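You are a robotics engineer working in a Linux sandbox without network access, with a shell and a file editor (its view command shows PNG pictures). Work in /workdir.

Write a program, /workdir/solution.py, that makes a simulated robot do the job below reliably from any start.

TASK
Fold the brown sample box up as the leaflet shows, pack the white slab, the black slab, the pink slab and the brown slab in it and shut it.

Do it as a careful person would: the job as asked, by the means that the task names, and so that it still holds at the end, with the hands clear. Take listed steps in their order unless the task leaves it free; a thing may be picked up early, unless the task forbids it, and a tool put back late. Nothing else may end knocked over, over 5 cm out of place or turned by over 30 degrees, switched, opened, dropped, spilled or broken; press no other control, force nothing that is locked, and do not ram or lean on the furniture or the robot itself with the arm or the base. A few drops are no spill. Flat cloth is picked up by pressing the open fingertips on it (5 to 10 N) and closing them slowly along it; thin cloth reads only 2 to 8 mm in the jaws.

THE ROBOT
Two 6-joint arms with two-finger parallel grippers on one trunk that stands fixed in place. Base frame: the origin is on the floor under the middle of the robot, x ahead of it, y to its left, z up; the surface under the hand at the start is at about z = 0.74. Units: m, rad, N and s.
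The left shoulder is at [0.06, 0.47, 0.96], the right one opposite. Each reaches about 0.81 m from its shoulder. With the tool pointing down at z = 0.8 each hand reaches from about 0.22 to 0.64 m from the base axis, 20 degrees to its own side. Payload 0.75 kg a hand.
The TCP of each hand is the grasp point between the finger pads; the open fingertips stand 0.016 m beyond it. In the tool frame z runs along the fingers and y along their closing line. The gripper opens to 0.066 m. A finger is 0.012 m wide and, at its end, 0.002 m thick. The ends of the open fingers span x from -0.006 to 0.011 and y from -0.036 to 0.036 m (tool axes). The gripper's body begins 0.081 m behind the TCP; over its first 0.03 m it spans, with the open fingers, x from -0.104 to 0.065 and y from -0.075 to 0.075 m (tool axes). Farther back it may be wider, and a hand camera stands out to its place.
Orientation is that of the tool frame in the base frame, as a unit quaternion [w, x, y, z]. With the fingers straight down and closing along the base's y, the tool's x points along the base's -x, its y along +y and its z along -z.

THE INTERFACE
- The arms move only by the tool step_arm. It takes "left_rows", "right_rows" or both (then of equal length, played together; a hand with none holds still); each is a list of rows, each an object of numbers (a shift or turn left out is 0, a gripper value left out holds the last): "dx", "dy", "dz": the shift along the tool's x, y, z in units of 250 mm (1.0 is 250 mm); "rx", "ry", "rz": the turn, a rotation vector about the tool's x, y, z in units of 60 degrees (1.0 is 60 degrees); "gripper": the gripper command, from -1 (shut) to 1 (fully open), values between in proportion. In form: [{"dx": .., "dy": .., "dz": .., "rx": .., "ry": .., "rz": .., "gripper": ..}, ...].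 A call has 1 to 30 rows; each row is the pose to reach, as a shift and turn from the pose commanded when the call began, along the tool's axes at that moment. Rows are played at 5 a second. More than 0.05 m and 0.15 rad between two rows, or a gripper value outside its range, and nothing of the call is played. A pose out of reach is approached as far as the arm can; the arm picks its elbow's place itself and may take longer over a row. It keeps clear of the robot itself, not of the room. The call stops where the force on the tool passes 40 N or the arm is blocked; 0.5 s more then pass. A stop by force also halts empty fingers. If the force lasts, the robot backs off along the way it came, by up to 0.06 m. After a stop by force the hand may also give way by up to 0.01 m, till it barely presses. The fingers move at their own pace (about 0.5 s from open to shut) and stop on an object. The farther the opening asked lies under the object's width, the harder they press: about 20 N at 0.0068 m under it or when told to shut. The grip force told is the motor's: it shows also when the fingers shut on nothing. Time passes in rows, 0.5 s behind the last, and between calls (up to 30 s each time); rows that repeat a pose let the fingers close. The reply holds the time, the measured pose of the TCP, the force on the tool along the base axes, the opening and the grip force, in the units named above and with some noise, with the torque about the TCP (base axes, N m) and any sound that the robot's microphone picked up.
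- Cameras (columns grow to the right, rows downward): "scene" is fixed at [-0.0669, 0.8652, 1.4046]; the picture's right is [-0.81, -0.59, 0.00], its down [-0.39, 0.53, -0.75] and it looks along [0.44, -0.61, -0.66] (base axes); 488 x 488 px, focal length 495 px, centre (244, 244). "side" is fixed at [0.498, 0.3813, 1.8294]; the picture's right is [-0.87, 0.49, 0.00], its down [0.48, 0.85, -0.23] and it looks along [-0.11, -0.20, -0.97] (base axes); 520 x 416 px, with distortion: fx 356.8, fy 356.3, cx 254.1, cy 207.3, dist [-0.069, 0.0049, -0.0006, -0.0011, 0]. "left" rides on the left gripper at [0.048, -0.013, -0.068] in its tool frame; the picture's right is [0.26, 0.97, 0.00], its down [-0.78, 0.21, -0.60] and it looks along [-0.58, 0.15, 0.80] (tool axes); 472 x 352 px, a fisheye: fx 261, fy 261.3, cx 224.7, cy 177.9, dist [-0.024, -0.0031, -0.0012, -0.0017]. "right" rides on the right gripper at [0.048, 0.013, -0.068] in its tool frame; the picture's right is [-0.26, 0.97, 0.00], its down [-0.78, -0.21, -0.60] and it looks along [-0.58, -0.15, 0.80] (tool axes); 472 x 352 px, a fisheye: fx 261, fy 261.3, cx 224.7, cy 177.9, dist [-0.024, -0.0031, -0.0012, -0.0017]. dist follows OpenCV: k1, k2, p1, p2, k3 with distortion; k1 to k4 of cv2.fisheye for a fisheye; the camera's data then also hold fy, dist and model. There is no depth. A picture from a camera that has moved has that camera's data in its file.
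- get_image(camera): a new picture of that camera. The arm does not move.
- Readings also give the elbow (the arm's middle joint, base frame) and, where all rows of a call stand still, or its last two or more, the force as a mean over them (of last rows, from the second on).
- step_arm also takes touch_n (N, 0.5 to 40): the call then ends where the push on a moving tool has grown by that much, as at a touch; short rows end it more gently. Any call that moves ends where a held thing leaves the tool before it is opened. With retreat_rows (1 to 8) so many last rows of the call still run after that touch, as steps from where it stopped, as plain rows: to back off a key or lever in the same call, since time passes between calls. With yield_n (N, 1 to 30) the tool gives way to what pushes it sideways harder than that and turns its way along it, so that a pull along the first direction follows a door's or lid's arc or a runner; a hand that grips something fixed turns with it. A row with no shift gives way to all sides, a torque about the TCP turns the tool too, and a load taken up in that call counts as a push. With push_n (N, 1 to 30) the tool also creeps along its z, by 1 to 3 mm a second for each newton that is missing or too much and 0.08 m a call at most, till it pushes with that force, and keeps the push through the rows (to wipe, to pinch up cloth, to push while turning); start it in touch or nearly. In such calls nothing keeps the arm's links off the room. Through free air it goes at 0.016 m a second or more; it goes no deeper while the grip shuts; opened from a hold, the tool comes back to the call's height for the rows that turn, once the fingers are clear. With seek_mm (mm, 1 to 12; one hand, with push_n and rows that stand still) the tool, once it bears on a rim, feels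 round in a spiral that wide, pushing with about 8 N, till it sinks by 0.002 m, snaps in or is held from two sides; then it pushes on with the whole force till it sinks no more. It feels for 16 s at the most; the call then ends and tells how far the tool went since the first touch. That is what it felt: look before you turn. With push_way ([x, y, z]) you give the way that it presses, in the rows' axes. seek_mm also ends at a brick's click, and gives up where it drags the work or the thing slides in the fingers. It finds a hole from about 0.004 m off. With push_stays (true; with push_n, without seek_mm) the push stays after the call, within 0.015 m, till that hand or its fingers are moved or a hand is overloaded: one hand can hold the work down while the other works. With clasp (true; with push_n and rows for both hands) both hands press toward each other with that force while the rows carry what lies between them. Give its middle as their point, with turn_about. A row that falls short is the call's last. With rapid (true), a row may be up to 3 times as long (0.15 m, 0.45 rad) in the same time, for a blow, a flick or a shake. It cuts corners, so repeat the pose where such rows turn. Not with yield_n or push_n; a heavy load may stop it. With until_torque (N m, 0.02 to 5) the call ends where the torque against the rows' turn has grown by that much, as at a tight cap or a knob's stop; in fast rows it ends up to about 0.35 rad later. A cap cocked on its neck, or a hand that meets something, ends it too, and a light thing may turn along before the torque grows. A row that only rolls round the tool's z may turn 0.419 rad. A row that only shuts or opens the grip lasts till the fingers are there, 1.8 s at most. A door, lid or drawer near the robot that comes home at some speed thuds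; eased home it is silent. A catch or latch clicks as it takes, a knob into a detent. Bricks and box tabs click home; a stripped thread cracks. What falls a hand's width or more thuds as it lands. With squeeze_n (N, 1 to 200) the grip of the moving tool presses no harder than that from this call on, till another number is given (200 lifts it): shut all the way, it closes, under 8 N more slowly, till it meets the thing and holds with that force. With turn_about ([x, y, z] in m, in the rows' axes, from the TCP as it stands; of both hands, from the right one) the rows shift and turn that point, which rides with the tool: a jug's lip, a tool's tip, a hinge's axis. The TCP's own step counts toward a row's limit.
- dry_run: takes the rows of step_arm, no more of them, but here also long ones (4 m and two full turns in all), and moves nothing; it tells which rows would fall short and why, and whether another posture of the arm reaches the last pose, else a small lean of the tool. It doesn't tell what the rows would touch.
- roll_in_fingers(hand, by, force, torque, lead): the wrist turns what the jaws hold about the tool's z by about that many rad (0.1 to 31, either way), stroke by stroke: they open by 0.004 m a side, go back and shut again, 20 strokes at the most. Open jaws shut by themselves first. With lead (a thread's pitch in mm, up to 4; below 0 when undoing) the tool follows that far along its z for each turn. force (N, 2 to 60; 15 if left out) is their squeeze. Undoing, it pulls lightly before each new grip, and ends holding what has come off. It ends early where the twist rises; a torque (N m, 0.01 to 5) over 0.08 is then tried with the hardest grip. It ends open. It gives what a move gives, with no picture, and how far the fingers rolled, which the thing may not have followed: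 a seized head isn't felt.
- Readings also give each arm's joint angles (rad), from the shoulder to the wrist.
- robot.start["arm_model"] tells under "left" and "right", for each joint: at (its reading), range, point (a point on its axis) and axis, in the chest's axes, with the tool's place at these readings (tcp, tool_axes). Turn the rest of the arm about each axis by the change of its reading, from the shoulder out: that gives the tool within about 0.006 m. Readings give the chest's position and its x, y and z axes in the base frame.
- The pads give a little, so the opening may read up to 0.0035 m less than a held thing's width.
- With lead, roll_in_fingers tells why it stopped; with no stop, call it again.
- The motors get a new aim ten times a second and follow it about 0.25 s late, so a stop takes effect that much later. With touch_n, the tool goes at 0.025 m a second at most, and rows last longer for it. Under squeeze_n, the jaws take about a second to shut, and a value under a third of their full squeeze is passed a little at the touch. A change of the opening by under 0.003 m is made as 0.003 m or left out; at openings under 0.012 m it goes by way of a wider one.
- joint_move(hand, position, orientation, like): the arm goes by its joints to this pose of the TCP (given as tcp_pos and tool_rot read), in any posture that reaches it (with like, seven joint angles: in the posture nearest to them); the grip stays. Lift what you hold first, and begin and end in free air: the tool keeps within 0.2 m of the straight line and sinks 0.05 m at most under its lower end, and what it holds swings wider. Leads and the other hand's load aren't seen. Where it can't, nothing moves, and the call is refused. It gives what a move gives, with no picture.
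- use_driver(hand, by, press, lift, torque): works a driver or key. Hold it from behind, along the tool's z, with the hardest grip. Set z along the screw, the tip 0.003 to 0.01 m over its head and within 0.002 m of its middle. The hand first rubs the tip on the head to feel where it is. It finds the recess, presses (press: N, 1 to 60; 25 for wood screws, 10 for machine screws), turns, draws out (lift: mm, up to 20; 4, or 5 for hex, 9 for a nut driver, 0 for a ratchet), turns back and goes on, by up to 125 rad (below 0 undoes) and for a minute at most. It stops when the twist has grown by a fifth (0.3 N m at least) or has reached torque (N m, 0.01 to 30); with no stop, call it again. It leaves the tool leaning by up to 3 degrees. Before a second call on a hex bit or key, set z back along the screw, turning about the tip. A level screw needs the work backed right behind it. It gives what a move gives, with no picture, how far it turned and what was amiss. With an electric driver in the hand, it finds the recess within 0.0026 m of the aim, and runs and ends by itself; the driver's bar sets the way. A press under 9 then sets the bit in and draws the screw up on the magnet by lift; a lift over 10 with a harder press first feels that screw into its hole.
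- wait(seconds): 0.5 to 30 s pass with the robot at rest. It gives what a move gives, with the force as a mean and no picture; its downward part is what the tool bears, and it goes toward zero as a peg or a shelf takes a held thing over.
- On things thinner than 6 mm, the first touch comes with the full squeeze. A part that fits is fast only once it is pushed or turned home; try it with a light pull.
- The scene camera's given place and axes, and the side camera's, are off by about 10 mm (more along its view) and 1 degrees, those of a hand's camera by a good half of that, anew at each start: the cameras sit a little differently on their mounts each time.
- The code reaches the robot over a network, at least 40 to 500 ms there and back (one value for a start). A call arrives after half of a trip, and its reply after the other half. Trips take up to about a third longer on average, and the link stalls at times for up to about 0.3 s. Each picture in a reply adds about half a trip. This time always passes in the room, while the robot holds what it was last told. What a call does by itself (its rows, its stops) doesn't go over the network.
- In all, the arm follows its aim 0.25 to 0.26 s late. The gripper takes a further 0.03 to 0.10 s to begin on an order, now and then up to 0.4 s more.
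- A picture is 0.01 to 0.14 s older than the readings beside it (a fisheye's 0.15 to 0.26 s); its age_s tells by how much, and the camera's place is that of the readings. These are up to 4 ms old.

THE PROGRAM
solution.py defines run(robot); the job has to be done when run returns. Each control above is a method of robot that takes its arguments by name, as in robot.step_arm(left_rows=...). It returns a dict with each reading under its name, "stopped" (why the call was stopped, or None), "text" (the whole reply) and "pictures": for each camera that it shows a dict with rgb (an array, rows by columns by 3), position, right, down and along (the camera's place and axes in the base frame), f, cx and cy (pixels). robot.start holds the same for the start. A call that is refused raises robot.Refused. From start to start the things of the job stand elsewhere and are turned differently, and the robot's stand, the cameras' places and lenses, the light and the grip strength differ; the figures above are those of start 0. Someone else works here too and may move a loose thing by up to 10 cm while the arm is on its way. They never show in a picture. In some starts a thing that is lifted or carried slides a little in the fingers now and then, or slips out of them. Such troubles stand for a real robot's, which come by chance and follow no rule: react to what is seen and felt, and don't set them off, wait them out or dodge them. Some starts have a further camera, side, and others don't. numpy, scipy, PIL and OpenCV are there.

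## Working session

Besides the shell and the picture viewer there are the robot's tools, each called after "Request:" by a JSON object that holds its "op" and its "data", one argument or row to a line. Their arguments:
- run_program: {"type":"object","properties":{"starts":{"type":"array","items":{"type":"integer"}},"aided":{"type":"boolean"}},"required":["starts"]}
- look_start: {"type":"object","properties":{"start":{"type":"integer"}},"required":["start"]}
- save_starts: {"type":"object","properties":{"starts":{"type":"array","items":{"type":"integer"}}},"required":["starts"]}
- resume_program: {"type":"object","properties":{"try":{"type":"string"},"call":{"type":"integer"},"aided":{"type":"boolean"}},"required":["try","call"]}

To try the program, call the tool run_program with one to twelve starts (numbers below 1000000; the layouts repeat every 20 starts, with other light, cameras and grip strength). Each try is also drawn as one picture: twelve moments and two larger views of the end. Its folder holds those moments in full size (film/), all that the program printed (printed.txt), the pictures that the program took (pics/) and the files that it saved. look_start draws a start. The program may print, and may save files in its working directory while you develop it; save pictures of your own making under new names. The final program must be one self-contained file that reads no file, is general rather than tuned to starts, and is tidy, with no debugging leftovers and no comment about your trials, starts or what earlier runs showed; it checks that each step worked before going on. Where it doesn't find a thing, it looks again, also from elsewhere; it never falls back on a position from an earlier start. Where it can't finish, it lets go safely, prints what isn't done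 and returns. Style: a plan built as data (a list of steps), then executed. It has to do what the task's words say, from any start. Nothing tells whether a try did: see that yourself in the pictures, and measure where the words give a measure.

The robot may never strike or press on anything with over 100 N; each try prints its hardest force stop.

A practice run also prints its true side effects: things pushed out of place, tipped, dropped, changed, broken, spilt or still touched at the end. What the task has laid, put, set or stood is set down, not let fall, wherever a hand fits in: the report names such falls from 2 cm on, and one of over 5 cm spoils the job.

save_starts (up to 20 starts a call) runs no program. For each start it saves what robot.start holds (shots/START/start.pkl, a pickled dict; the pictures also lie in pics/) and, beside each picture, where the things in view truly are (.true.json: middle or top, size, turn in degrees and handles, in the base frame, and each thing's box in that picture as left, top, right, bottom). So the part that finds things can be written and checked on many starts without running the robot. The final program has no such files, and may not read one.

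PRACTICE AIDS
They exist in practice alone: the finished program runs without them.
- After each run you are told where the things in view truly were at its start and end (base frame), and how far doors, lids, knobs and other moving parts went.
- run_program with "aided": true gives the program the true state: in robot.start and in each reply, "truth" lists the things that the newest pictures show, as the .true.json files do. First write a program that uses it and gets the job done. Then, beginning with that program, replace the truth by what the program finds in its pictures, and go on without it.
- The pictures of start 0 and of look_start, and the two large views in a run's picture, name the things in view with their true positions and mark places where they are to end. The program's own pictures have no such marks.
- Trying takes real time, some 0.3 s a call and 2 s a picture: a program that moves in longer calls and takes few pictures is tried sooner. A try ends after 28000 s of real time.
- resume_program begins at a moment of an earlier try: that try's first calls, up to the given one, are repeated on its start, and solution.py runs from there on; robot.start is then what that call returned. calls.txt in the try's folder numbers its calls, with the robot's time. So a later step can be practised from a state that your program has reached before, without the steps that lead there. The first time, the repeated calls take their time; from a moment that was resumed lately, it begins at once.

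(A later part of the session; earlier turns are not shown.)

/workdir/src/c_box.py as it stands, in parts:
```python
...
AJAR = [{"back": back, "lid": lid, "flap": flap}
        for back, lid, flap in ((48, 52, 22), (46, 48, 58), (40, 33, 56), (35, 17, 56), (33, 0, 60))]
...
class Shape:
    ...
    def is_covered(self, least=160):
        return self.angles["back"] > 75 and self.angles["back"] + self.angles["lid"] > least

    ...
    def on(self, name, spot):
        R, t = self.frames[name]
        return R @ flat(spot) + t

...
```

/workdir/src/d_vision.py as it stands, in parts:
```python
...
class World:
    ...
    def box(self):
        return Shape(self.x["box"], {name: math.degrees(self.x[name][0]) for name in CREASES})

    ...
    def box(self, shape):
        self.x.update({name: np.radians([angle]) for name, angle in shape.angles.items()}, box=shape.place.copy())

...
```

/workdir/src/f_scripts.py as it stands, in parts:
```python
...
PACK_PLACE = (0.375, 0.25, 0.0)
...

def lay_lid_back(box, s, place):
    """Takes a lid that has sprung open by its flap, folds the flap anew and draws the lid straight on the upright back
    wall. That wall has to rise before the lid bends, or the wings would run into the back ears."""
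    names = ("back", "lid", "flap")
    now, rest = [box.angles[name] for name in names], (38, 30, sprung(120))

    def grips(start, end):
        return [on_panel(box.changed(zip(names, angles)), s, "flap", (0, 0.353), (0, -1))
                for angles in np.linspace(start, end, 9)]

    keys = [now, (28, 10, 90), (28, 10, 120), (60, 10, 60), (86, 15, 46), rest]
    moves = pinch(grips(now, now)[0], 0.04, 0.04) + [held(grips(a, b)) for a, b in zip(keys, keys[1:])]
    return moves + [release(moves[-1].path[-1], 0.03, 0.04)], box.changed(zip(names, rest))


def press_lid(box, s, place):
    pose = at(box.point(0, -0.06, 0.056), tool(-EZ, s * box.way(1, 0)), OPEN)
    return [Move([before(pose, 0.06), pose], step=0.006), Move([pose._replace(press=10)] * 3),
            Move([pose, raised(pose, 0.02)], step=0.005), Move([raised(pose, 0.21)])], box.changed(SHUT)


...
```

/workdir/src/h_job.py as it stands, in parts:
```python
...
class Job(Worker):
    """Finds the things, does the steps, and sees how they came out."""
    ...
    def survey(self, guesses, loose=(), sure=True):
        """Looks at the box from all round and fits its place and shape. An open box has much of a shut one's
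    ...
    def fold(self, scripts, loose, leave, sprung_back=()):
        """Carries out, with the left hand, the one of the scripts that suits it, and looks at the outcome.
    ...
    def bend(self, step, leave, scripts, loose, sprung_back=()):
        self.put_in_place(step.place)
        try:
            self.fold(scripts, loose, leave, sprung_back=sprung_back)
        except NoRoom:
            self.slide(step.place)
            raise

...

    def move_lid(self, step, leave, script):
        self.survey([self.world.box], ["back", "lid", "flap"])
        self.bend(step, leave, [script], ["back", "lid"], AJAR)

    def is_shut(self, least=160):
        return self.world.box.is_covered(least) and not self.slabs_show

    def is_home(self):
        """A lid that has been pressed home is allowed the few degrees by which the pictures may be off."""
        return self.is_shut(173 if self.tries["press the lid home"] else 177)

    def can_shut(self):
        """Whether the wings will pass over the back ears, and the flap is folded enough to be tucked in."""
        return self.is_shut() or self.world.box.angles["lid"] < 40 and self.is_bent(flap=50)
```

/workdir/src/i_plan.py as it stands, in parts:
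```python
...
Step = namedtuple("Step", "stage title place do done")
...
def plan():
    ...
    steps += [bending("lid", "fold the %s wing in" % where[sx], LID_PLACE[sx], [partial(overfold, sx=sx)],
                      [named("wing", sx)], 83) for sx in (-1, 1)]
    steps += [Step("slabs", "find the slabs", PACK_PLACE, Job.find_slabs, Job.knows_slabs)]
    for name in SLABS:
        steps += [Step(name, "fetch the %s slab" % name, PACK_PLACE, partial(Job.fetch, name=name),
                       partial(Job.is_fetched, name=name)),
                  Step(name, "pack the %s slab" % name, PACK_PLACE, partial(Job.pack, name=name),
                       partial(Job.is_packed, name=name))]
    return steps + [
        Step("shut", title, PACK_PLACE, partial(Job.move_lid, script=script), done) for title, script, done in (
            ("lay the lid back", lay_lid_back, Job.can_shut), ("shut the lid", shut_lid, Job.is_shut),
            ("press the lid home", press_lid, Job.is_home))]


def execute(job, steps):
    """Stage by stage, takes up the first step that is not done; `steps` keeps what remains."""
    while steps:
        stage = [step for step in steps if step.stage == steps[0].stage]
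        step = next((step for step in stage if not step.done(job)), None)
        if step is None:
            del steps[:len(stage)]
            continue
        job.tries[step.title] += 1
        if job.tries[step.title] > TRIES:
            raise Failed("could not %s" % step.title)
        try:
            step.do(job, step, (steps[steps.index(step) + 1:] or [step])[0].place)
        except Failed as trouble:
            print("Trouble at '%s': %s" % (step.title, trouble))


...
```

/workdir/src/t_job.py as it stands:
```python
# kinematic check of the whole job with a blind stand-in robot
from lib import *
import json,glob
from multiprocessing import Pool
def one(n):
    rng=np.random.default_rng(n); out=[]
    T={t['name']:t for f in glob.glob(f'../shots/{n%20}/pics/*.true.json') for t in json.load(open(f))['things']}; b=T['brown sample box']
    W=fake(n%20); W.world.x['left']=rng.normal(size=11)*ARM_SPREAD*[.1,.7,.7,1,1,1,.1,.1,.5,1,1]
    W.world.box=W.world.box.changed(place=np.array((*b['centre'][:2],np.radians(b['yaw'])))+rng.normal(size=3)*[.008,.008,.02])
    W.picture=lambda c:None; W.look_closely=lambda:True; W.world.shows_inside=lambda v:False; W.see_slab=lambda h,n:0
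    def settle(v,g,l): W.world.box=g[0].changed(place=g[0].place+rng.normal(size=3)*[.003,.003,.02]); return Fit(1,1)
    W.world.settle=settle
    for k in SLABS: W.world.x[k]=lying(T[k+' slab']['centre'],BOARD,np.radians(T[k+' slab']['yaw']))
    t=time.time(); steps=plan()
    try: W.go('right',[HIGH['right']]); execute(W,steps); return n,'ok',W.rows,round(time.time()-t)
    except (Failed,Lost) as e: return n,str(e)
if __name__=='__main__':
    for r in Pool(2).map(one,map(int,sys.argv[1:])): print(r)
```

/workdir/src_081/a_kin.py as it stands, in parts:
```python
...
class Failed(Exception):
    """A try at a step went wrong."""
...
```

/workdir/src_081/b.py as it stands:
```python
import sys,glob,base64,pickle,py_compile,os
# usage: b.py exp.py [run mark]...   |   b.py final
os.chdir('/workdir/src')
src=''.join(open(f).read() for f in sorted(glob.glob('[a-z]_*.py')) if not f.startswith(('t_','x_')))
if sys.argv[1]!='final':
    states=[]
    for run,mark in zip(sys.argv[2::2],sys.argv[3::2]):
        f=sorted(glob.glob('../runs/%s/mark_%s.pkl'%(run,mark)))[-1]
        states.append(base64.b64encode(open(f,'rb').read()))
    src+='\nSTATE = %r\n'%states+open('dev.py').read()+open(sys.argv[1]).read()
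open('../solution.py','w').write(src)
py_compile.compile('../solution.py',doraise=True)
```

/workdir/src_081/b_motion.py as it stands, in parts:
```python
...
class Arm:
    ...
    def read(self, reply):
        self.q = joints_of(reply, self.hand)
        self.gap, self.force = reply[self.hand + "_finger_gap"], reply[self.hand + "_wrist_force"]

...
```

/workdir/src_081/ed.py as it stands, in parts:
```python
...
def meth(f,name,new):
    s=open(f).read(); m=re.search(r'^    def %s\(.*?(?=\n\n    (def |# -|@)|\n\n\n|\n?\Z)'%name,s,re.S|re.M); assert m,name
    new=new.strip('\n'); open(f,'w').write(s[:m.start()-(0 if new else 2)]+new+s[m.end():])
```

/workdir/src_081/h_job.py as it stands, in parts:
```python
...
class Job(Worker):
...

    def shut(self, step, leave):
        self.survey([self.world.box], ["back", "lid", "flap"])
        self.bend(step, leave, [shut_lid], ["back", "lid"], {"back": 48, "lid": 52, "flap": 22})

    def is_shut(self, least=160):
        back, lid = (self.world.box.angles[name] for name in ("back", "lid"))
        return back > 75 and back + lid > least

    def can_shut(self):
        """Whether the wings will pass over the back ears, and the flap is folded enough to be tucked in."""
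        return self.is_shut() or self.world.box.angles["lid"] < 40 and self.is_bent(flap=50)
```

```bash
cd /workdir; cat $(ls -d runs/0* | tail -1)/log.txt | cut -c1-160 | tail -n +10
```

```text
  survey#3 q0.91 B46 L50 d[-2 -1  1] W++5 | box 375,248 y0 
== lay the lid back (mark 789, 65 s)
  survey#4 q0.93 B48 L48 FL28 d[-2 -1  1] W++7 | box 375,248 y0 
  standoff#5 True [-0.6  3.9 -0.7] q0.93 | box 375,248 y0 
  . e[0 1 0] F[ 13 -10   2] g39.9 | box 375,248 y0 
  . e[0 1 0] F[11 -9  2] g1.9/28 | box 375,248 y0 FL=29 
  . e[ 0 -3  1] F[ 3 -3  4] g1.9/28 | box 375,249 y0 BE-=83 BE+=82 B=19 L=22 FL=85 
  . e[-1  0 -1] F[-10   5   3] g1.9/27 | box 375,251 y0 FL=115 
  . e[ 1  1 -3] F[-1  0 -6] g1.9/27 | box 375,257 y0 BE-=86 BE+=86 B=46 L=30 FL=54 
  . e[ 1  2 -2] F[-12  14  -1] g1.9/27 | box 374,257 y0 t1 B=75 FL=40 
  . e[1 0 1] F[11 -6  1] g1.9/27 | box 375,258 y0 B=35 L=37 FL=57 
  . e[1 2 0] F[-5  4 -6] g29.9 | box 375,258 y0 
  survey#6 q0.92 B31 L40 d[-2  0  0] W--9 | box 375,258 y0 
== shut the lid (mark 823, 127 s)
  survey#7 q0.90 B32 L39 FL59 d[-2  0  0] W++6 W--7 | box 375,258 y0 
  standoff#8 True [ 1.   1.2 -0.2] q0.92 | box 375,258 y0 
  . e[0 0 1] F[2 0 6] g66.0 | box 375,258 y0 a14(+23) b13(-52) tip 169,238 
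  . e[3 5 5] F[-9 12  7] g66.0 | box 377,236 y0 B=63 L=61 a15(+2) b55(-12) tip -25,197 
  STOP@839 stopped in row 11 (left hand): the force on the tool passed its limit at 40 N (the readings are from after the
  . e[0 0 0] F[ 2 -3  4] g66.1 | box 383,180 y0 BE+=100 a46(-0) b39(-38) tip -26,198 
  . e[0 0 6] F[-2  1 -8] g66.0 | box 383,180 y0 BE+=88 a38(+2) b41(-32) tip -24,201 
  . e[1 1 8] F[-1  2 -8] g66.0 | box 383,180 y0 B=57 L=59 a-3(+0) b66(-8) tip 2,215 
  find#9 [  2.7 -10.3  -1.1] | box 383,180 y0 B=40 L=45 
  survey#10 q0.89 B38 L48 d[-1 -1  1] W++5 W--9 | box 383,180 y0 
  FAILED stopped in row 11 (left hand): the force on the tool passed its limit at 40 N (the readings are from after the stop); the commanded pose is now the mea
== lay the lid back (mark 855, 191 s)
  survey#11 q0.90 B39 L46 FL60 d[0 0 1] FL+5 W++9 W--8 | box 383,180 y0 
  standoff#12 True [ 0.4  1.1 -0.5] q0.98 | box 383,180 y0 
  . e[0 0 0] F[ 2 -3  6] g25.3 | box 383,180 y0 
  . e[ 0  0 -1] F[-4  3  4] g1.9/28 | box 383,180 y0 
  . e[ 0 -3 -1] F[  8 -11  -6] g2.0/27 | box 374,245 y-2 
  . e[-1 -1  0] F[-3  2 -9] g19.9 | box 374,246 y-2 
  survey#13 q0.89  d[-2  1  1]  | box 374,246 y-2 
  standoff#14 True [ 0.6  1.2 -0.2] q0.99 | box 374,246 y-2 
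  . e[ 0 -1  1] F[ 11 -10  -1] g39.8 | box 374,246 y-2 
  . e[0 0 0] F[ 8 -6  0] g1.9/28 | box 374,246 y-2 
  . e[ 0 -3 -1] F[ 2 -2  4] g1.9/27 | box 374,246 y-2 BE-=83 BE+=82 B=20 L=22 FL=86 
  . e[ 0 -1  1] F[-12   6   3] g1.9/27 | box 374,247 y-2 FL=115 
  . e[ 0  0 -2] F[  0   0 -12] g1.9/28 | box 374,256 y-2 BE-=86 BE+=86 B=47 L=29 FL=53 
  . e[-1  1 -3] F[-11  14  -5] g1.9/28 | box 373,255 y-1 t1 B=74 L=32 FL=40 
  . e[ 1 -1  2] F[ 8 -7  1] g1.9/27 | box 374,254 y-2 B=36 L=35 FL=57 
  . e[ 0  1 -2] F[-2  1 -8] g29.9 | box 374,254 y-2 
  survey#15 q0.91 B33 L39 d[-1  0  1] W--7 | box 374,254 y-2 
end | box 374,254 y-2 
```

```bash
cd /workdir/src; sed -n 1,45p a_kin.py; grep -n "class Lost" -A3 *.py | head; grep -n "class NoRoom" -A3 [a-i]_*.py
```

```text
"""Folds the sample box as its leaflet shows, packs the four slabs and shuts the lid.

The left hand does the folding; the right hand brings each slab within its reach. The job is a list of steps (see
plan and execute at the end). Each step is a script of moves, worked out from a model of the box that is fitted to
the hand camera's pictures, and each is checked in new pictures before the next begins.
Lengths are in m and forces in N. Creases and leans of the hand are in degrees; joints and places turn in rad.
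"""
import math
import re
from collections import Counter, namedtuple
from functools import partial
from itertools import product
from types import SimpleNamespace

import cv2
import numpy as np
from scipy.ndimage import gaussian_filter1d, minimum_filter1d
from scipy.optimize import least_squares
from scipy.spatial.transform import Rotation

EY, EZ = np.eye(3)[1:]
HANDS = ("left", "right")
TABLE = 0.740


class Failed(Exception):
    """A try at a step went wrong."""


class NoRoom(Failed):
    """The arm cannot do a thing where the thing stands."""


class Lost(Exception):
    """A thing cannot be found."""


# ---------------------------------------------------------------- geometry

def rot(v):
    return Rotation.from_rotvec(v).as_matrix()


def rotvec(R):
    return Rotation.from_matrix(R).as_rotvec()
a_kin.py:34:class Lost(Exception):
a_kin.py-35-    """A thing cannot be found."""
a_kin.py-36-
a_kin.py-37-
a_kin.py:30:class NoRoom(Failed):
a_kin.py-31-    """The arm cannot do a thing where the thing stands."""
a_kin.py-32-
a_kin.py-33-
```

```bash
cd /workdir/src; cat d_vision.py; sed -n 45,140p a_kin.py
```

```text
# ---------------------------------------------------------------- pictures

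def sample(image, uv):
    flat_uv = uv.reshape(len(uv), -1, 2).astype(np.float32)
    return cv2.remap(image, flat_uv[..., 0], flat_uv[..., 1], cv2.INTER_LINEAR).reshape(uv.shape[:-1])


def tints(rgb):
    """Red over green, green over blue and brightness, as logarithms."""
    return np.log(rgb + 4) @ np.float32([[1, 0, 1 / 3], [-1, 1, 1 / 3], [0, -1, 1 / 3]])


def normals(along, outward):
    n = np.stack([along[:, 1], -along[:, 0]], 1) / (np.linalg.norm(along, axis=1)[:, None] + 1e-9)
    return n * np.where(np.sum(n * outward, 1) < 0, -1, 1)[:, None]


class View:
    """A picture with its lens, the joint readings of its arm, and the features that tell card from wood."""

    def __init__(self, name, picture, joints=None, gap=OPEN):
        self.name, self.lens, self.joints, self.gap = name, picture, joints, gap
        u, _, vt = np.linalg.svd(np.array([picture["right"], picture["down"], picture["along"]], float).T)
        self.told = (np.array(picture["position"], float), u @ vt)
        self.wobble = np.zeros(6)
        self.rgb = cv2.GaussianBlur(picture["rgb"].astype(np.float32), (0, 0), 0.7)
        self.log = np.log(self.rgb + 4)
        self.red = self.log @ np.float32([1, -1.3, 0.3])
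        self.light = self.log.mean(2)
        warmth = cv2.GaussianBlur(self.log[..., 0] - self.log[..., 2], (0, 0), 1)
        self.warm = (warmth > 0.45 * np.percentile(warmth, 75)).astype(np.float32)
        self.wood = np.median(tints(self.rgb[(self.warm > 0) & (self.light > np.percentile(self.light, 55))]), 0)

    def free(self, mount):
        """1 where the picture is not hidden by the fingers."""
        free = np.ones(self.light.shape, np.float32)
        for s in (-1, 1) if mount else ():
            points = np.array([(TIP_X + a * (0.006 + 0.33 * d), s * (self.gap / 2 + b * (0.003 + 0.35 * d)), TIP - d)
                               for d in np.arange(-0.001, 0.075, 0.005) for a in (-1, 1) for b in (-0.1, 1)])
            cv2.fillConvexPoly(free, cv2.convexHull(self.project(mount, points).astype(np.int32)), 0)
        return cv2.erode(free, np.ones((5, 5)))

    def pixels(self, q):
        """Where points given in the camera's own axes show."""
        lens, (x, y, z) = self.lens, np.moveaxis(q, -1, 0)
        if lens.get("model") == "fisheye":
            r = np.hypot(x, y) + 1e-12
            angle = np.arctan2(r, z)
            gain = angle * np.polyval(np.r_[1, lens["dist"][:4]][::-1], np.minimum(angle, 1.3) ** 2) / r
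            u, v = x * gain, y * gain
        else:
            u, v = x / np.maximum(z, 0.01), y / np.maximum(z, 0.01)
            if lens.get("dist") is not None:
                k1, k2, p1, p2, k3 = lens["dist"]
                r2 = np.minimum(u * u + v * v, 2)
                gain = 1 + r2 * (k1 + r2 * (k2 + r2 * k3))
                u, v = (u * gain + 2 * p1 * u * v + p2 * (r2 + 2 * u * u),
                        v * gain + p1 * (r2 + 2 * v * v) + 2 * p2 * u * v)
        return np.stack([lens["f"] * u + lens["cx"], lens.get("fy", lens["f"]) * v + lens["cy"]], -1)

    def project(self, camera, points):
        return self.pixels((points - camera[0]) @ camera[1])


def finger_outline():
    """Points, directions and outward ways of the open fingers' outline, in the tool's axes."""
    rows = []
    for s in (-1, 1):
        rows += [([x, s * .033, TIP], [1, 0, 0], [0, -s, 0]) for x in (.0003, .0027, .0052)]
        for d in np.arange(.003, .036, .003):
            rows.append(([-.0021 - .31 * d, s * (.033 + .07 * d), TIP - d], [-.31, s * .07, -1], [-1, -s, 0]))
            rows.append(([.0076 + .235 * d, s * (.0356 + .325 * d), TIP - d], [.235, s * .325, -1], [1, 0, 0]))
    return [np.array(column, float) for column in zip(*rows)]


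def find_mount(view):
    """The hand camera's place and axes on the tool, from the open fingers in its picture, and how well they fit."""
    (points, along, outward), (p, R) = finger_outline(), fk(view.name, view.joints)
    place, axes = told = (R.T @ (view.told[0] - p), R.T @ view.told[1])
    image = view.rgb[..., 0].copy()
    uv = view.project(told, points)
    n = normals(view.project(told, points + along * .001) - uv, view.project(told, points + outward * .001) - uv)
    steps = np.arange(-.0165, .0166, .0015)
    shifts = np.array(np.meshgrid(steps, steps, steps * 1.3)).reshape(3, -1).T
    uv = view.project(told, points[None] - shifts[:, None])
    place = place + shifts[np.clip(sample(image, uv + 3 * n) - sample(image, uv - 3 * n), -20, 40).sum(1).argmax()]
    for reach in (5, 3, 2):
        uv, d = view.project((place, axes), points), np.arange(-reach - 4, reach + 4.1, .25)
        rise = gaussian_filter1d(sample(image, uv[:, None] + d[:, None] * n[:, None]), 3, axis=1, order=1)[:, 16:-16]
        found, weight = uv + d[16:-16][rise.argmax(1)][:, None] * n, np.clip(rise.max(1) / 2 - .3, 0, 1)
        fit = least_squares(lambda t: np.sum((view.project((t, axes), points) - found) * n, 1) * weight, place,
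                            loss="soft_l1", f_scale=0.5, x_scale=0.01)
        place = fit.x
    return place, axes, float(np.mean(weight * (np.abs(fit.fun) < 1)))


OUTLINE, FLUTES, CREASE, STEP = range(4)
# An arm's errors: its joints' zeros, its shoulder's place, and its camera's turn about the fingertips.
ARM_SPREAD = np.array([.035, .015, .015, .045, .035, .04, .008, .008, .005, .01, .01])
LENS_SPREAD = np.array([.015] * 3 + [.015] * 3)
# How far the pictures bear a model out: the weight of the evidence, and the share of its edges that are found.
Fit = namedtuple("Fit", "score share")
WOBBLE = {True: np.array([.0006] * 3 + [.0025] * 3), False: np.array([.0005] * 3 + [.0005] * 3)}


class World:
    """What is known: the errors of the arms and the scene camera, the places of box and slabs, and the creases."""

    def __init__(self):
        self.x = {"box": np.zeros(3), "left": np.zeros(11), "right": np.zeros(11), "scene": np.zeros(6),
                  **{name: np.zeros(1) for name in CREASES}}
        self.mount = {}

    def learn_mount(self, views):
        places, axes, _ = zip(*sorted(map(find_mount, views), key=lambda mount: -mount[2])[:3])
        self.mount[views[0].name] = (np.median(places, 0), axes[0])

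    @property
    def box(self):
        return Shape(self.x["box"], {name: math.degrees(self.x[name][0]) for name in CREASES})

    @box.setter
    def box(self, shape):
        self.x.update({name: np.radians([angle]) for name, angle in shape.angles.items()}, box=shape.place.copy())

    def frames(self, x=None):
        x = x or self.x
        return fold(x["box"], {name: float(x[name][0]) for name in CREASES})

    def camera(self, view, x=None, wobble=None):
        error = (x or self.x)[view.name]
        if view.name in HANDS:
            p, R = fk(view.name, view.joints + error[:6])
            (place, axes), turned = self.mount[view.name], R @ Rx(error[9]) @ Ry(error[10])
            t, R = p + error[6:9] + turned @ place, turned @ axes
        else:
            t, R = view.told[0] + error[:3], rot(error[3:]) @ view.told[1]
        wobble = view.wobble if wobble is None else wobble
        return t + wobble[:3], rot(wobble[3:]) @ R

    def edges(self, view, x=None):
        """The model's edges as the view should show them: points in the blank, pixels, and their kind."""
        frames, camera = self.frames(x), self.camera(view, x)
        middle, along = carry(frames, MARK), carry(frames, MARK_ALONG, True)
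        face = carry(frames, np.tile(EZ, (len(MARK), 1)), True)
        out, sight = np.cross(along, face), middle - camera[0]
        far = np.linalg.norm(sight, axis=1)
        across = np.cross(along, sight)
        across *= (np.sign(np.sum(across * out, 1)) / np.linalg.norm(across, axis=1))[:, None]
        lift = np.where(MARK_CREASE, -np.sign(np.sum(face * sight, 1)), np.sign(np.sum(face * across, 1)))
        run = view.project(camera, middle + along * .003) - view.project(camera, middle - along * .003)
        fluted = (~MARK_CREASE & (np.abs(MARK_ALONG[:, 1]) > 0.8) & (out[:, 2] > 0.5)
                  & (np.sum(out * sight, 1) < -0.5 * far) & (np.linalg.norm(run, axis=1) > 4.5))
        lift = lift * ~fluted
        points = middle + face * (lift * CARD / 2)[:, None]
        seen = first_hit(frames, camera[0], middle) * far > far - 0.005
        beyond, before = (first_hit(frames, camera[0], points + s * across * 0.005) for s in (1, -1))
        free = np.isinf(beyond) != np.isinf(before)
        across = np.where((free & np.isinf(before))[:, None], -across, across)
        bent = np.array([0] + [abs((x or self.x)[name][0]) for name in CREASES])[MARK_PANEL] > 0.35
        kind = np.select([fluted, free, MARK_CREASE & ~bent], [FLUTES, OUTLINE, CREASE], STEP)
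        slit = (kind == STEP) & ~MARK_CREASE & (np.abs(np.minimum(beyond, 9) - np.minimum(before, 8)) * far < 0.012)
        uv = view.project(camera, points)
        n = normals(run, view.project(camera, points + across * .002) - uv)
        inside = np.all((uv > 3) & (uv < np.array(view.red.shape[::-1]) - 4), axis=1)
        local = MARK + EZ * (lift * CARD / 2)[:, None]
        return SimpleNamespace(use=seen & ~slit & inside, points=points, across=across, uv=uv, run=run, n=n, kind=kind,
                               points_at=lambda x: carry(self.frames(x), local))

    def slab_edges(self, view, name):
        """The slab's outline as the view should show it."""
        camera, place = self.camera(view), self.x[name]
        points = on_slab(place, SLAB_MARK)
        facing = np.einsum("nij,nj->ni", SLAB_FACES @ slab_axes(place).T, camera[0] - points) > 0
        uv = view.project(camera, points)
        run = view.project(camera, on_slab(place, SLAB_MARK + 0.005 * np.cross(*SLAB_FACES.swapaxes(0, 1)))) - uv
        return SimpleNamespace(use=facing[:, 0] != facing[:, 1], uv=uv, run=run, n=normals(run, uv - uv.mean(0)),
                               kind=np.full(len(uv), OUTLINE), points_at=lambda x: on_slab(x[name], SLAB_MARK))

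    def match(self, view, thing, reach):
        """Looks across each of the thing's edges, up to `reach` pixels, for the place that looks most like it."""
        edges = self.edges(view) if thing == "box" else self.slab_edges(view, thing)
        d = np.arange(-reach - 4, reach + 4.1, 0.5)
        line = edges.uv[:, None] + d[:, None] * edges.n[:, None]
        run = edges.run * np.maximum(1, 4 / (np.linalg.norm(edges.run, axis=1) + 1e-6))[:, None]

        def profile(image):
            return sum(sample(image, line + a * run[:, None]) for a in (-.6, -.3, 0, .3, .6)) / 5

        visible = view.free(self.mount.get(view.name))
        if thing == "box":
            light, kind, visible = profile(view.light), edges.kind[:, None], visible * view.warm
            outline = -gaussian_filter1d(profile(view.red), 3, axis=1, order=1) / 0.0035
            crease = gaussian_filter1d(light, 3, axis=1, order=2) / 0.003
            step = np.abs(gaussian_filter1d(light, 2.5, axis=1, order=1)) / 0.015
            ripple = np.std([sample(view.light, line + a * run[:, None]) for a in np.linspace(-.9, .9, 7)], 0)
            flutes = -gaussian_filter1d(ripple, 3, axis=1, order=2) / 0.0012
            answer = np.choose(kind, [outline, flutes, crease, step])
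        else:
            stone = np.clip(profile((tints(view.rgb) - view.wood)[..., :2] @ np.float32(SLABS[thing].apart)), 0, 1)
            answer = -gaussian_filter1d(stone, 3, axis=1, order=1) / 0.04
        clear = (minimum_filter1d(profile(visible), 15, axis=1) > 0.95) & edges.use[:, None]
        d, answer = d[8:-8], (answer * clear)[:, 8:-8]
        best = np.argmax(np.minimum(answer, 1.5 + 0.1 * answer) * np.exp(-0.5 * (d / reach) ** 2), 1)
        edges.weight = np.clip(answer[np.arange(len(best)), best] - 0.3, 0, 1) * ((edges.kind < CREASE) | (reach <= 6))
        edges.found, edges.clear = edges.uv + d[best][:, None] * edges.n, clear[:, clear.shape[1] // 2]
        edges.view, edges.hangs_on = view, [view.name, thing] + CREASES * (thing == "box")
        return edges

    def misses(self, edges, x=None, wobble=None):
        uv = edges.view.project(self.camera(edges.view, x, wobble), edges.points_at(x or self.x))
        return np.sum((uv - edges.found) * edges.n, 1)

    def fit(self, views, priors, reaches=(12, 8, 5, 3, 2)):
        """Fits the named unknowns (name: (mean, spread)) to the edges in the views."""
        things = [name for name in priors if name in SLABS] or ["box"]
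        slots = [(name, i) for name in priors for i in range(len(self.x[name]))]
        mean = np.concatenate([np.broadcast_to(m, len(self.x[name])) for name, (m, _) in priors.items()])
        firm = np.concatenate([np.broadcast_to(s, len(self.x[name])) for name, (_, s) in priors.items()]
                              + [WOBBLE[view.name in HANDS] for view in views]) ** -2.0
        for reach in reaches:
            matches = [self.match(view, thing, reach) for view in views for thing in things]
            for _ in range(2):
                H, g = np.diag(firm), firm * np.concatenate(
                    [np.concatenate([self.x[name] for name in priors]) - mean] + [view.wobble for view in views])
                for edges in matches:
                    miss = self.misses(edges)
                    J = np.zeros((len(miss), len(firm)))
                    for j, (name, i) in enumerate(slots):
                        if name in edges.hangs_on:
                            x = dict(self.x, **{name: self.x[name] + 1e-5 * np.eye(len(self.x[name]))[i]})
                            J[:, j] = (self.misses(edges, x) - miss) / 1e-5
                    for i in range(6):
                        J[:, len(slots) + 6 * views.index(edges.view) + i] = (self.misses(
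                            edges, wobble=edges.view.wobble + 1e-5 * np.eye(6)[i]) - miss) / 1e-5
                    weight = edges.weight / (1 + (miss / max(1, reach / 3)) ** 2) / max(1, reach / 4)
                    H, g = H + J.T @ (J * weight[:, None]), g + J.T @ (weight * miss)
                move = -np.linalg.solve(H, g)
                for j, (name, i) in enumerate(slots):
                    self.x[name] = self.x[name] + move[j] * np.eye(len(self.x[name]))[i]
                for k, view in enumerate(views):
                    view.wobble = view.wobble + move[len(slots) + 6 * k:][:6]
        return self.tally(matches)

    def tally(self, matches, within=1.5):
        found = np.concatenate([(edges.weight > 0.2) & (np.abs(self.misses(edges)) < within) for edges in matches])
        plain = np.concatenate([edges.clear & (edges.kind != CREASE) for edges in matches])
        good, seen = found.sum(), (found | plain).sum()
        return Fit(good - 1.3 * (seen - good), good / max(30, seen))

    def settle(self, views, guesses, loose):
        """Finds the box's shape, starting from the guesses, of which the first is the likeliest. The loose creases
        may be far from any of them."""
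        def refined(shape, reaches):
            self.box = shape
            for view in views:
                view.wobble = np.zeros(6)
            priors = {name: (self.x[name].copy(), 0.15 if name in loose else 0.04)
                      for name in CREASES if name in loose or shape.may_give(name)}
            return self.fit(views, dict(priors, box=(shape.place, (0.01, 0.01, 0.05))), reaches), self.box

        def evidence(shape):
            self.box = shape
            return self.tally([self.match(view, "box", 3) for view in views], 2.5).score

        def best(first, *others):
            other = max(others, key=lambda result: result[0], default=first)
            return other if other[0].score > first[0].score + 4 * len(views) else first

        shape = swung = refined(best(*(refined(guess, (16, 10, 6, 3, 2)) for guess in guesses))[1], (3, 2))[1]
        for name in loose:
            swung = max((swung.changed({name: angle}) for angle in np.arange(0, 106, 3.0)), key=evidence)
        fit, self.box = best(refined(shape, (3, 2)), refined(swung, (6, 3, 2)))
        return fit

    def likeness(self, view, name, grid):
        """For points on a level grid: how much each looks like the slab, how much like any stone, and if it shows."""
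        camera = self.camera(view)
        uv = view.project(camera, grid).astype(np.float32)
        top = cv2.remap(cv2.GaussianBlur(view.rgb, (0, 0), 1), uv[..., 0], uv[..., 1], cv2.INTER_LINEAR)
        free = sample(view.free(self.mount.get(view.name)), uv) * ((grid - camera[0]) @ camera[1][:, 2] > 0)
        tint, light = tints(cv2.GaussianBlur(top, (0, 0), 2)) - view.wood, tints(top)[..., 2]
        grain = np.abs(light - cv2.GaussianBlur(light, (0, 0), 1.5))
        speckle = cv2.medianBlur(np.uint8(grain.clip(0, 1) * 255), 7) / 255
        look, (looks, apart, _) = np.dstack([tint, np.minimum(speckle, 0.03)]), SLABS[name]
        alike = np.exp(-0.5 * np.sum(((look[:, :, None] - looks) / LOOK_SPREAD) ** 2, 3).min(2))
        stone = np.clip(tint[..., :2] @ apart, 0, 1) * (tint[..., 2] > looks[0][2] - 0.55)
        return np.array([alike, np.maximum(alike, stone), np.ones_like(free)]) * free

    def spot_slab(self, views, name, near, span):
        """How well the best level place within `span` of a given one fits the slab's look and size, and that place."""
        cell = 0.002
        steps = np.arange(-span - 0.05, span + 0.05, cell)
        grid = np.dstack(np.meshgrid(near[0] + steps, near[1] + steps, [near[2] + SLAB_SIZE[2] / 2])).astype(float)
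        alike, stone, shown = sum(self.likeness(view, name, grid) for view in views)
        alike, stone = np.array([alike * (grid[..., 0] > 0.24), stone]) / np.maximum(shown, 1)
        spots, best = np.dstack(np.meshgrid(*[np.arange(-30, 31) * cell] * 2)), (-1, None)
        for heading in near[3] + np.radians(np.arange(-90, 90, 7.5)):
            beyond = np.max(np.abs(spots @ Rz(heading)[:2, :2]) - SLAB_SIZE[:2] / 2, 2)
            inside, ring = beyond < -0.002, (beyond > 0.004) & (beyond < 0.016)
            score = (cv2.filter2D(alike, -1, inside / inside.sum())
                     - cv2.filter2D(stone, -1, ring / ring.sum()))[25:-25, 25:-25]
            row, column = np.unravel_index(score.argmax(), score.shape)
            if score[row, column] > best[0]:
                best = (score[row, column], np.r_[grid[row + 25, column + 25, :2], near[2], heading, 0, 0])
        return best

    def shows_inside(self, views):
        """Whether one of the bright slabs is to be seen in the box."""
        return any(self.spot_slab([view], name, lying(self.x["box"], TABLE + CARD), 0.12)[0] > LEAST_LIKENESS
                   for view in views for name in ("white", "pink"))

    def fit_slabs(self, views, places):
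        """Fits the slabs that lie level near these places, and with them the errors of the right arm."""
        self.x.update(places)
        priors = {name: (place.copy(), (0.05, 0.05, 0.0005, 0.3, 0.001, 0.001)) for name, place in places.items()}
        return self.fit(views, dict(priors, right=(0, ARM_SPREAD)), (24, 16, 12, 8, 5, 3, 2))

    def locate_slab(self, views, name, near):
        """Finds a slab round a place, however it has come to lie; says whether it was seen."""
        def refined(place, tilting):
            self.x[name] = place
            for view in views:
                view.wobble = np.zeros(6)
            fit = self.fit(views, {name: (place.copy(), (0.02, 0.02, 0.015, 0.3, tilting, tilting))}, (16, 10, 6, 3, 2))
            return fit.score - 3 * len(views) * (tilting > 0.1), fit.share, self.x[name]

        score, place = max((self.spot_slab(views, name, lying(near, foot), 0.16)
                            for foot in (TABLE, BOARD, BOARD + SLAB_SIZE[2])), key=lambda found: found[0])
        if score < LEAST_LIKENESS:
            return False
        tilts = [(pitch, 0) for pitch in (-0.9, -0.4, 0, 0.4, 0.9, 1.57)] + [(0, -0.4), (0, 0.4)]
        _, share, self.x[name] = max(
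            [refined(place + (0, 0, 0, quarter, 0, 0), 0.001) for quarter in (0, math.pi / 2)]
            + [refined(place + (0, 0, 0, quarter, *tilt), 0.3) for quarter in (0, math.pi / 2) for tilt in tilts],
            key=lambda found: found[0])
        return share > 0.5

    def sweep(self, views, places, width=0.008):
        """How well the box's outline, as it is folded now, fits each of the places (x, y, turn)."""
        total, here = np.zeros(len(places)), self.x["box"]
        for view in views:
            edges, camera = self.edges(view), self.camera(view)
            pick = np.flatnonzero((edges.kind == OUTLINE) & (edges.use | (view.name not in HANDS)))[::2]
            if not len(pick):
                continue
            blur = width * view.lens["f"] / np.linalg.norm(camera[0] - [here[0], here[1], TABLE]) / 2
            warm = cv2.GaussianBlur(view.warm, (0, 0), blur)
            red = cv2.GaussianBlur(view.red * view.warm, (0, 0), blur) / (warm + 1e-3)
            pairs = np.concatenate([edges.points[pick] + s * width * edges.across[pick] for s in (-1, 1)])
            pairs = pairs - flat(here)
            for turn in np.unique(places[:, 2]):
                rows = np.flatnonzero(places[:, 2] == turn)
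                uv = view.project(camera, (pairs @ Rz(turn - here[2]).T)[None] + (places[rows] * [1, 1, 0])[:, None])
                (a, b), (wa, wb) = np.split(sample(red, uv), 2, 1), np.split(sample(warm, uv) > 0.7, 2, 1)
                total[rows] += np.sum(np.clip((a - b) / 0.03, -1, 1) * wa * wb - 0.1 * ~wa, 1)
        return total

    def search(self, views, middle, span, turn_span, step=0.008, turn_step=0.05):
        shifts = np.arange(-span, span + 1e-6, step)
        places = middle + np.array(np.meshgrid(shifts, shifts, np.arange(-turn_span, turn_span + 1e-6, turn_step))
                                   ).reshape(3, -1).T
        self.x["box"] = np.array(middle, float)
        scores = self.sweep(views, places, step)
        self.x["box"] = places[scores.argmax()]
        return scores.max()
    return Rotation.from_matrix(R).as_rotvec()


def turn(axis, degrees):
    return rot(np.asarray(axis, float) * math.radians(degrees))


def Rx(a):
    c, s = math.cos(a), math.sin(a)
    return np.array([[1, 0, 0], [0, c, -s], [0, s, c]])


def Ry(a):
    c, s = math.cos(a), math.sin(a)
    return np.array([[c, 0, s], [0, 1, 0], [-s, 0, c]])


def Rz(a):
    c, s = math.cos(a), math.sin(a)
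    return np.array([[c, -s, 0], [s, c, 0], [0, 0, 1]])


def unit(v):
    return np.asarray(v, float) / np.linalg.norm(v)


def flat(xy, z=0.0):
    return np.array([xy[0], xy[1], z])


def wrapped(angle):
    return (angle + math.pi) % math.tau - math.pi


# ---------------------------------------------------------------- the arms' kinematics

SHOULDER = {"left": np.array([0.06, 0.47, 0.96]), "right": np.array([0.06, -0.47, 0.96])}
SIGNS = {"left": np.array([-1, 1, 1, -1, 1, -1]), "right": np.array([1, 1, 1, 1, 1, 1])}
UPPER, FORE, HAND, CRANK = 0.3059, 0.300, 0.1997, 0.1959
LIMITS = np.array([[-3.05, 3.05], [-1.81, 1.22], [0.04, 3.10], [-3.05, 3.05], [-1.83, 2.19], [-3.05, 3.05]])


def chain(hand, q):
    """TCP place, tool axes, and the joints' points and axes; q: six angles in the right arm's signs."""
    R1 = Rz(q[0])
    shoulder = SHOULDER[hand]
    elbow = shoulder + R1 @ Ry(q[1] + CRANK)[:, 2] * UPPER
    R3 = R1 @ Ry(q[1] + q[2])
    wrist = elbow + R3[:, 2] * FORE
    R4 = R3 @ Rz(q[3])
    R6 = R4 @ Ry(q[4]) @ Rz(q[5])
    points = np.array([shoulder, shoulder, elbow, wrist, wrist, wrist])
    axes = np.array([EZ, R1[:, 1], R1[:, 1], R3[:, 2], R4[:, 1], R6[:, 2]])
    return wrist + R6[:, 2] * HAND, R6, points, axes


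def fk(hand, q):
    return chain(hand, q)[:2]


def jacobian(hand, q):
    p, _, points, axes = chain(hand, q)
    return np.vstack([np.cross(axes, p - points).T, axes.T])


def ik(hand, p, R):
    """The two elbow-up postures that give a pose, whatever the joints' ranges; none if it is too far away."""
    w = p - R[:, 2] * HAND - SHOULDER[hand]
    d = np.linalg.norm(w)
    if not 0.1 < d < UPPER + FORE - 0.002:
        return []
    q0 = math.atan2(w[1], w[0])
    lean = math.atan2(math.hypot(w[0], w[1]), w[2])
    q1 = lean - math.acos((UPPER ** 2 + d * d - FORE ** 2) / (2 * UPPER * d)) - CRANK
    q2 = math.pi - math.acos((UPPER ** 2 + FORE ** 2 - d * d) / (2 * UPPER * FORE)) + CRANK
    M = (Rz(q0) @ Ry(q1 + q2)).T @ R
    q4 = math.atan2(math.hypot(M[0, 2], M[1, 2]), M[2, 2])
    q3, q5 = math.atan2(M[1, 2], M[0, 2]), math.atan2(M[2, 1], -M[2, 0])
    return [np.array([q0, q1, q2, q3, q4, q5]),
            np.array([q0, q1, q2, wrapped(q3 + math.pi), -q4, wrapped(q5 + math.pi)])]


def leeway(q):
    """How far the postures keep from the ends of the joints' ranges."""
    return np.minimum(q - LIMITS[:, 0], LIMITS[:, 1] - q).min()


def joints_of(reply, hand):
    return np.delete(np.array(reply[hand + "_joint angles"], float), 2) * SIGNS[hand]


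def pose_of(reply, hand):
    w, x, y, z = reply[hand + "_tool_rot"]
    return np.array(reply[hand + "_tcp_pos"], float), Rotation.from_quat([x, y, z, w]).as_matrix()
```

```bash
cd /workdir/src; python3 - <<'E'
import re
s=open('f_scripts.py').read()
a=s.index('def lay_lid_back'); b=s.index('def press_lid')
s=s[:a]+s[b:]
open('f_scripts.py','w').write(s)
s=open('h_job.py').read()
a=s.index('    def move_lid')
s=s[:a]+'''    def move_lid(self, step, leave, script):
        self.survey([self.world.box], ["back", "lid", "flap"])
        if self.is_shut() != (script is press_lid):
            raise Failed("the lid is not as it seemed")
        if not self.is_shut() and self.world.box.angles["lid"] > 42:
            raise Stuck("the lid has sprung open so bent that its wings would run into the back ears")
        self.bend(step, leave, [script], ["back", "lid"], AJAR)

    def is_shut(self, least=160):
        return self.world.box.is_covered(least) and not self.slabs_show

    def is_home(self):
        """A lid that has been pressed home is allowed the few degrees by which the pictures may be off."""
        return self.is_shut(173 if self.tries["press the lid home"] else 177)
'''
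open('h_job.py','w').write(s)
s=open('i_plan.py').read()
a=s.index('    return steps + [\n'); b=s.index('def execute')
s=s[:a]+'''    return steps + [
        Step("shut", "shut the lid", PACK_PLACE, partial(Job.move_lid, script=shut_lid), Job.is_shut),
        Step("shut", "press the lid home", PACK_PLACE, partial(Job.move_lid, script=press_lid), Job.is_home)]


'''+s[b:]
open('i_plan.py','w').write(s)
s=open('a_kin.py').read().replace('"""A thing cannot be found."""','"""The job cannot go on."""')
open('a_kin.py','w').write(s)
E
sed -i 's/\bLost\b/Stuck/g' [a-i]_*.py dev.py t_job.py
grep -n "Stuck" [a-i]_*.py; timeout 550 python3 t_job.py 2 5
```

```text
a_kin.py:34:class Stuck(Exception):
h_job.py:47:        raise Stuck("the flat box is not to be seen")
h_job.py:77:        raise Stuck("the box is not to be seen")
h_job.py:220:        raise Stuck("the %s slab is not to be seen" % name)
h_job.py:283:            raise Stuck("the lid has sprung open so bent that its wings would run into the back ears")
i_plan.py:83:    except (Failed, Stuck) as trouble:
Trouble at 'bend the near side up': the left hand has no room to work there
(2, 'ok', 2447, 6)
(5, 'ok', 2744, 7)
```

```bash
cd /workdir; ./e.sh <<'E'
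meth('h_job.py','move_lid','''    def shut(self, step, leave):
        self.survey([self.world.box], ["back", "lid", "flap"])
        if self.is_shut():
            return
        if self.world.box.angles["lid"] > 42:
            raise Stuck("the lid has sprung open so bent that its wings would run into the back ears")
        self.bend(step, leave, [shut_lid], ["back", "lid"], AJAR)

    def press_home(self, step, leave):
        self.fold([press_lid], ["back", "lid"], leave, AJAR)
''')
sub('i_plan.py','''    return steps + [
        Step("shut", "shut the lid", PACK_PLACE, partial(Job.move_lid, script=shut_lid), Job.is_shut),
        Step("shut", "press the lid home", PACK_PLACE, partial(Job.move_lid, script=press_lid), Job.is_home)]''','''    return steps + [Step("shut", "shut the lid", PACK_PLACE, Job.shut, Job.is_shut),
                    Step("shut", "press the lid home", PACK_PLACE, Job.press_home, Job.is_home)]''')
E
cd src; tail -28 h_job.py; timeout 550 python3 t_job.py 7 12; python3 b.py final; awk 'length>120' ../solution.py; wc ../solution.py; python3 -m pyflakes ../solution.py 2>&1 | head; grep -n "open(\|pickle\|truth" ../solution.py; rm -rf ../src_090; cp -r ../src ../src_090; cp ../solution.py ../solution_090.py
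```

```text
        self.survey([self.world.box])
        box = self.world.box
        self.carry_slab("left", name, lying(box.point(*SLABS[name].bed), TABLE + CARD, box.place[2]), BED_LEANS)
        if math.dist(box.own(self.world.x[name]), SLABS[name].bed) < 0.015:
            self.packed.add(name)

    def is_packed(self, name):
        return name in self.packed

    # ------------------------------------------------------------ shutting

    def shut(self, step, leave):
        self.survey([self.world.box], ["back", "lid", "flap"])
        if self.is_shut():
            return
        if self.world.box.angles["lid"] > 42:
            raise Stuck("the lid has sprung open so bent that its wings would run into the back ears")
        self.bend(step, leave, [shut_lid], ["back", "lid"], AJAR)

    def press_home(self, step, leave):
        self.fold([press_lid], ["back", "lid"], leave, AJAR)

    def is_shut(self, least=160):
        return self.world.box.is_covered(least) and not self.slabs_show

    def is_home(self):
        """A lid that has been pressed home is allowed the few degrees by which the pictures may be off."""
        return self.is_shut(173 if self.tries["press the lid home"] else 177)
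Trouble at 'bend the near side up': the left hand has no room to work there
(7, 'ok', 2691, 7)
(12, 'ok', 2695, 7)
 1844 11761 94008 ../solution.py
python3.13: No module named pyflakes
```

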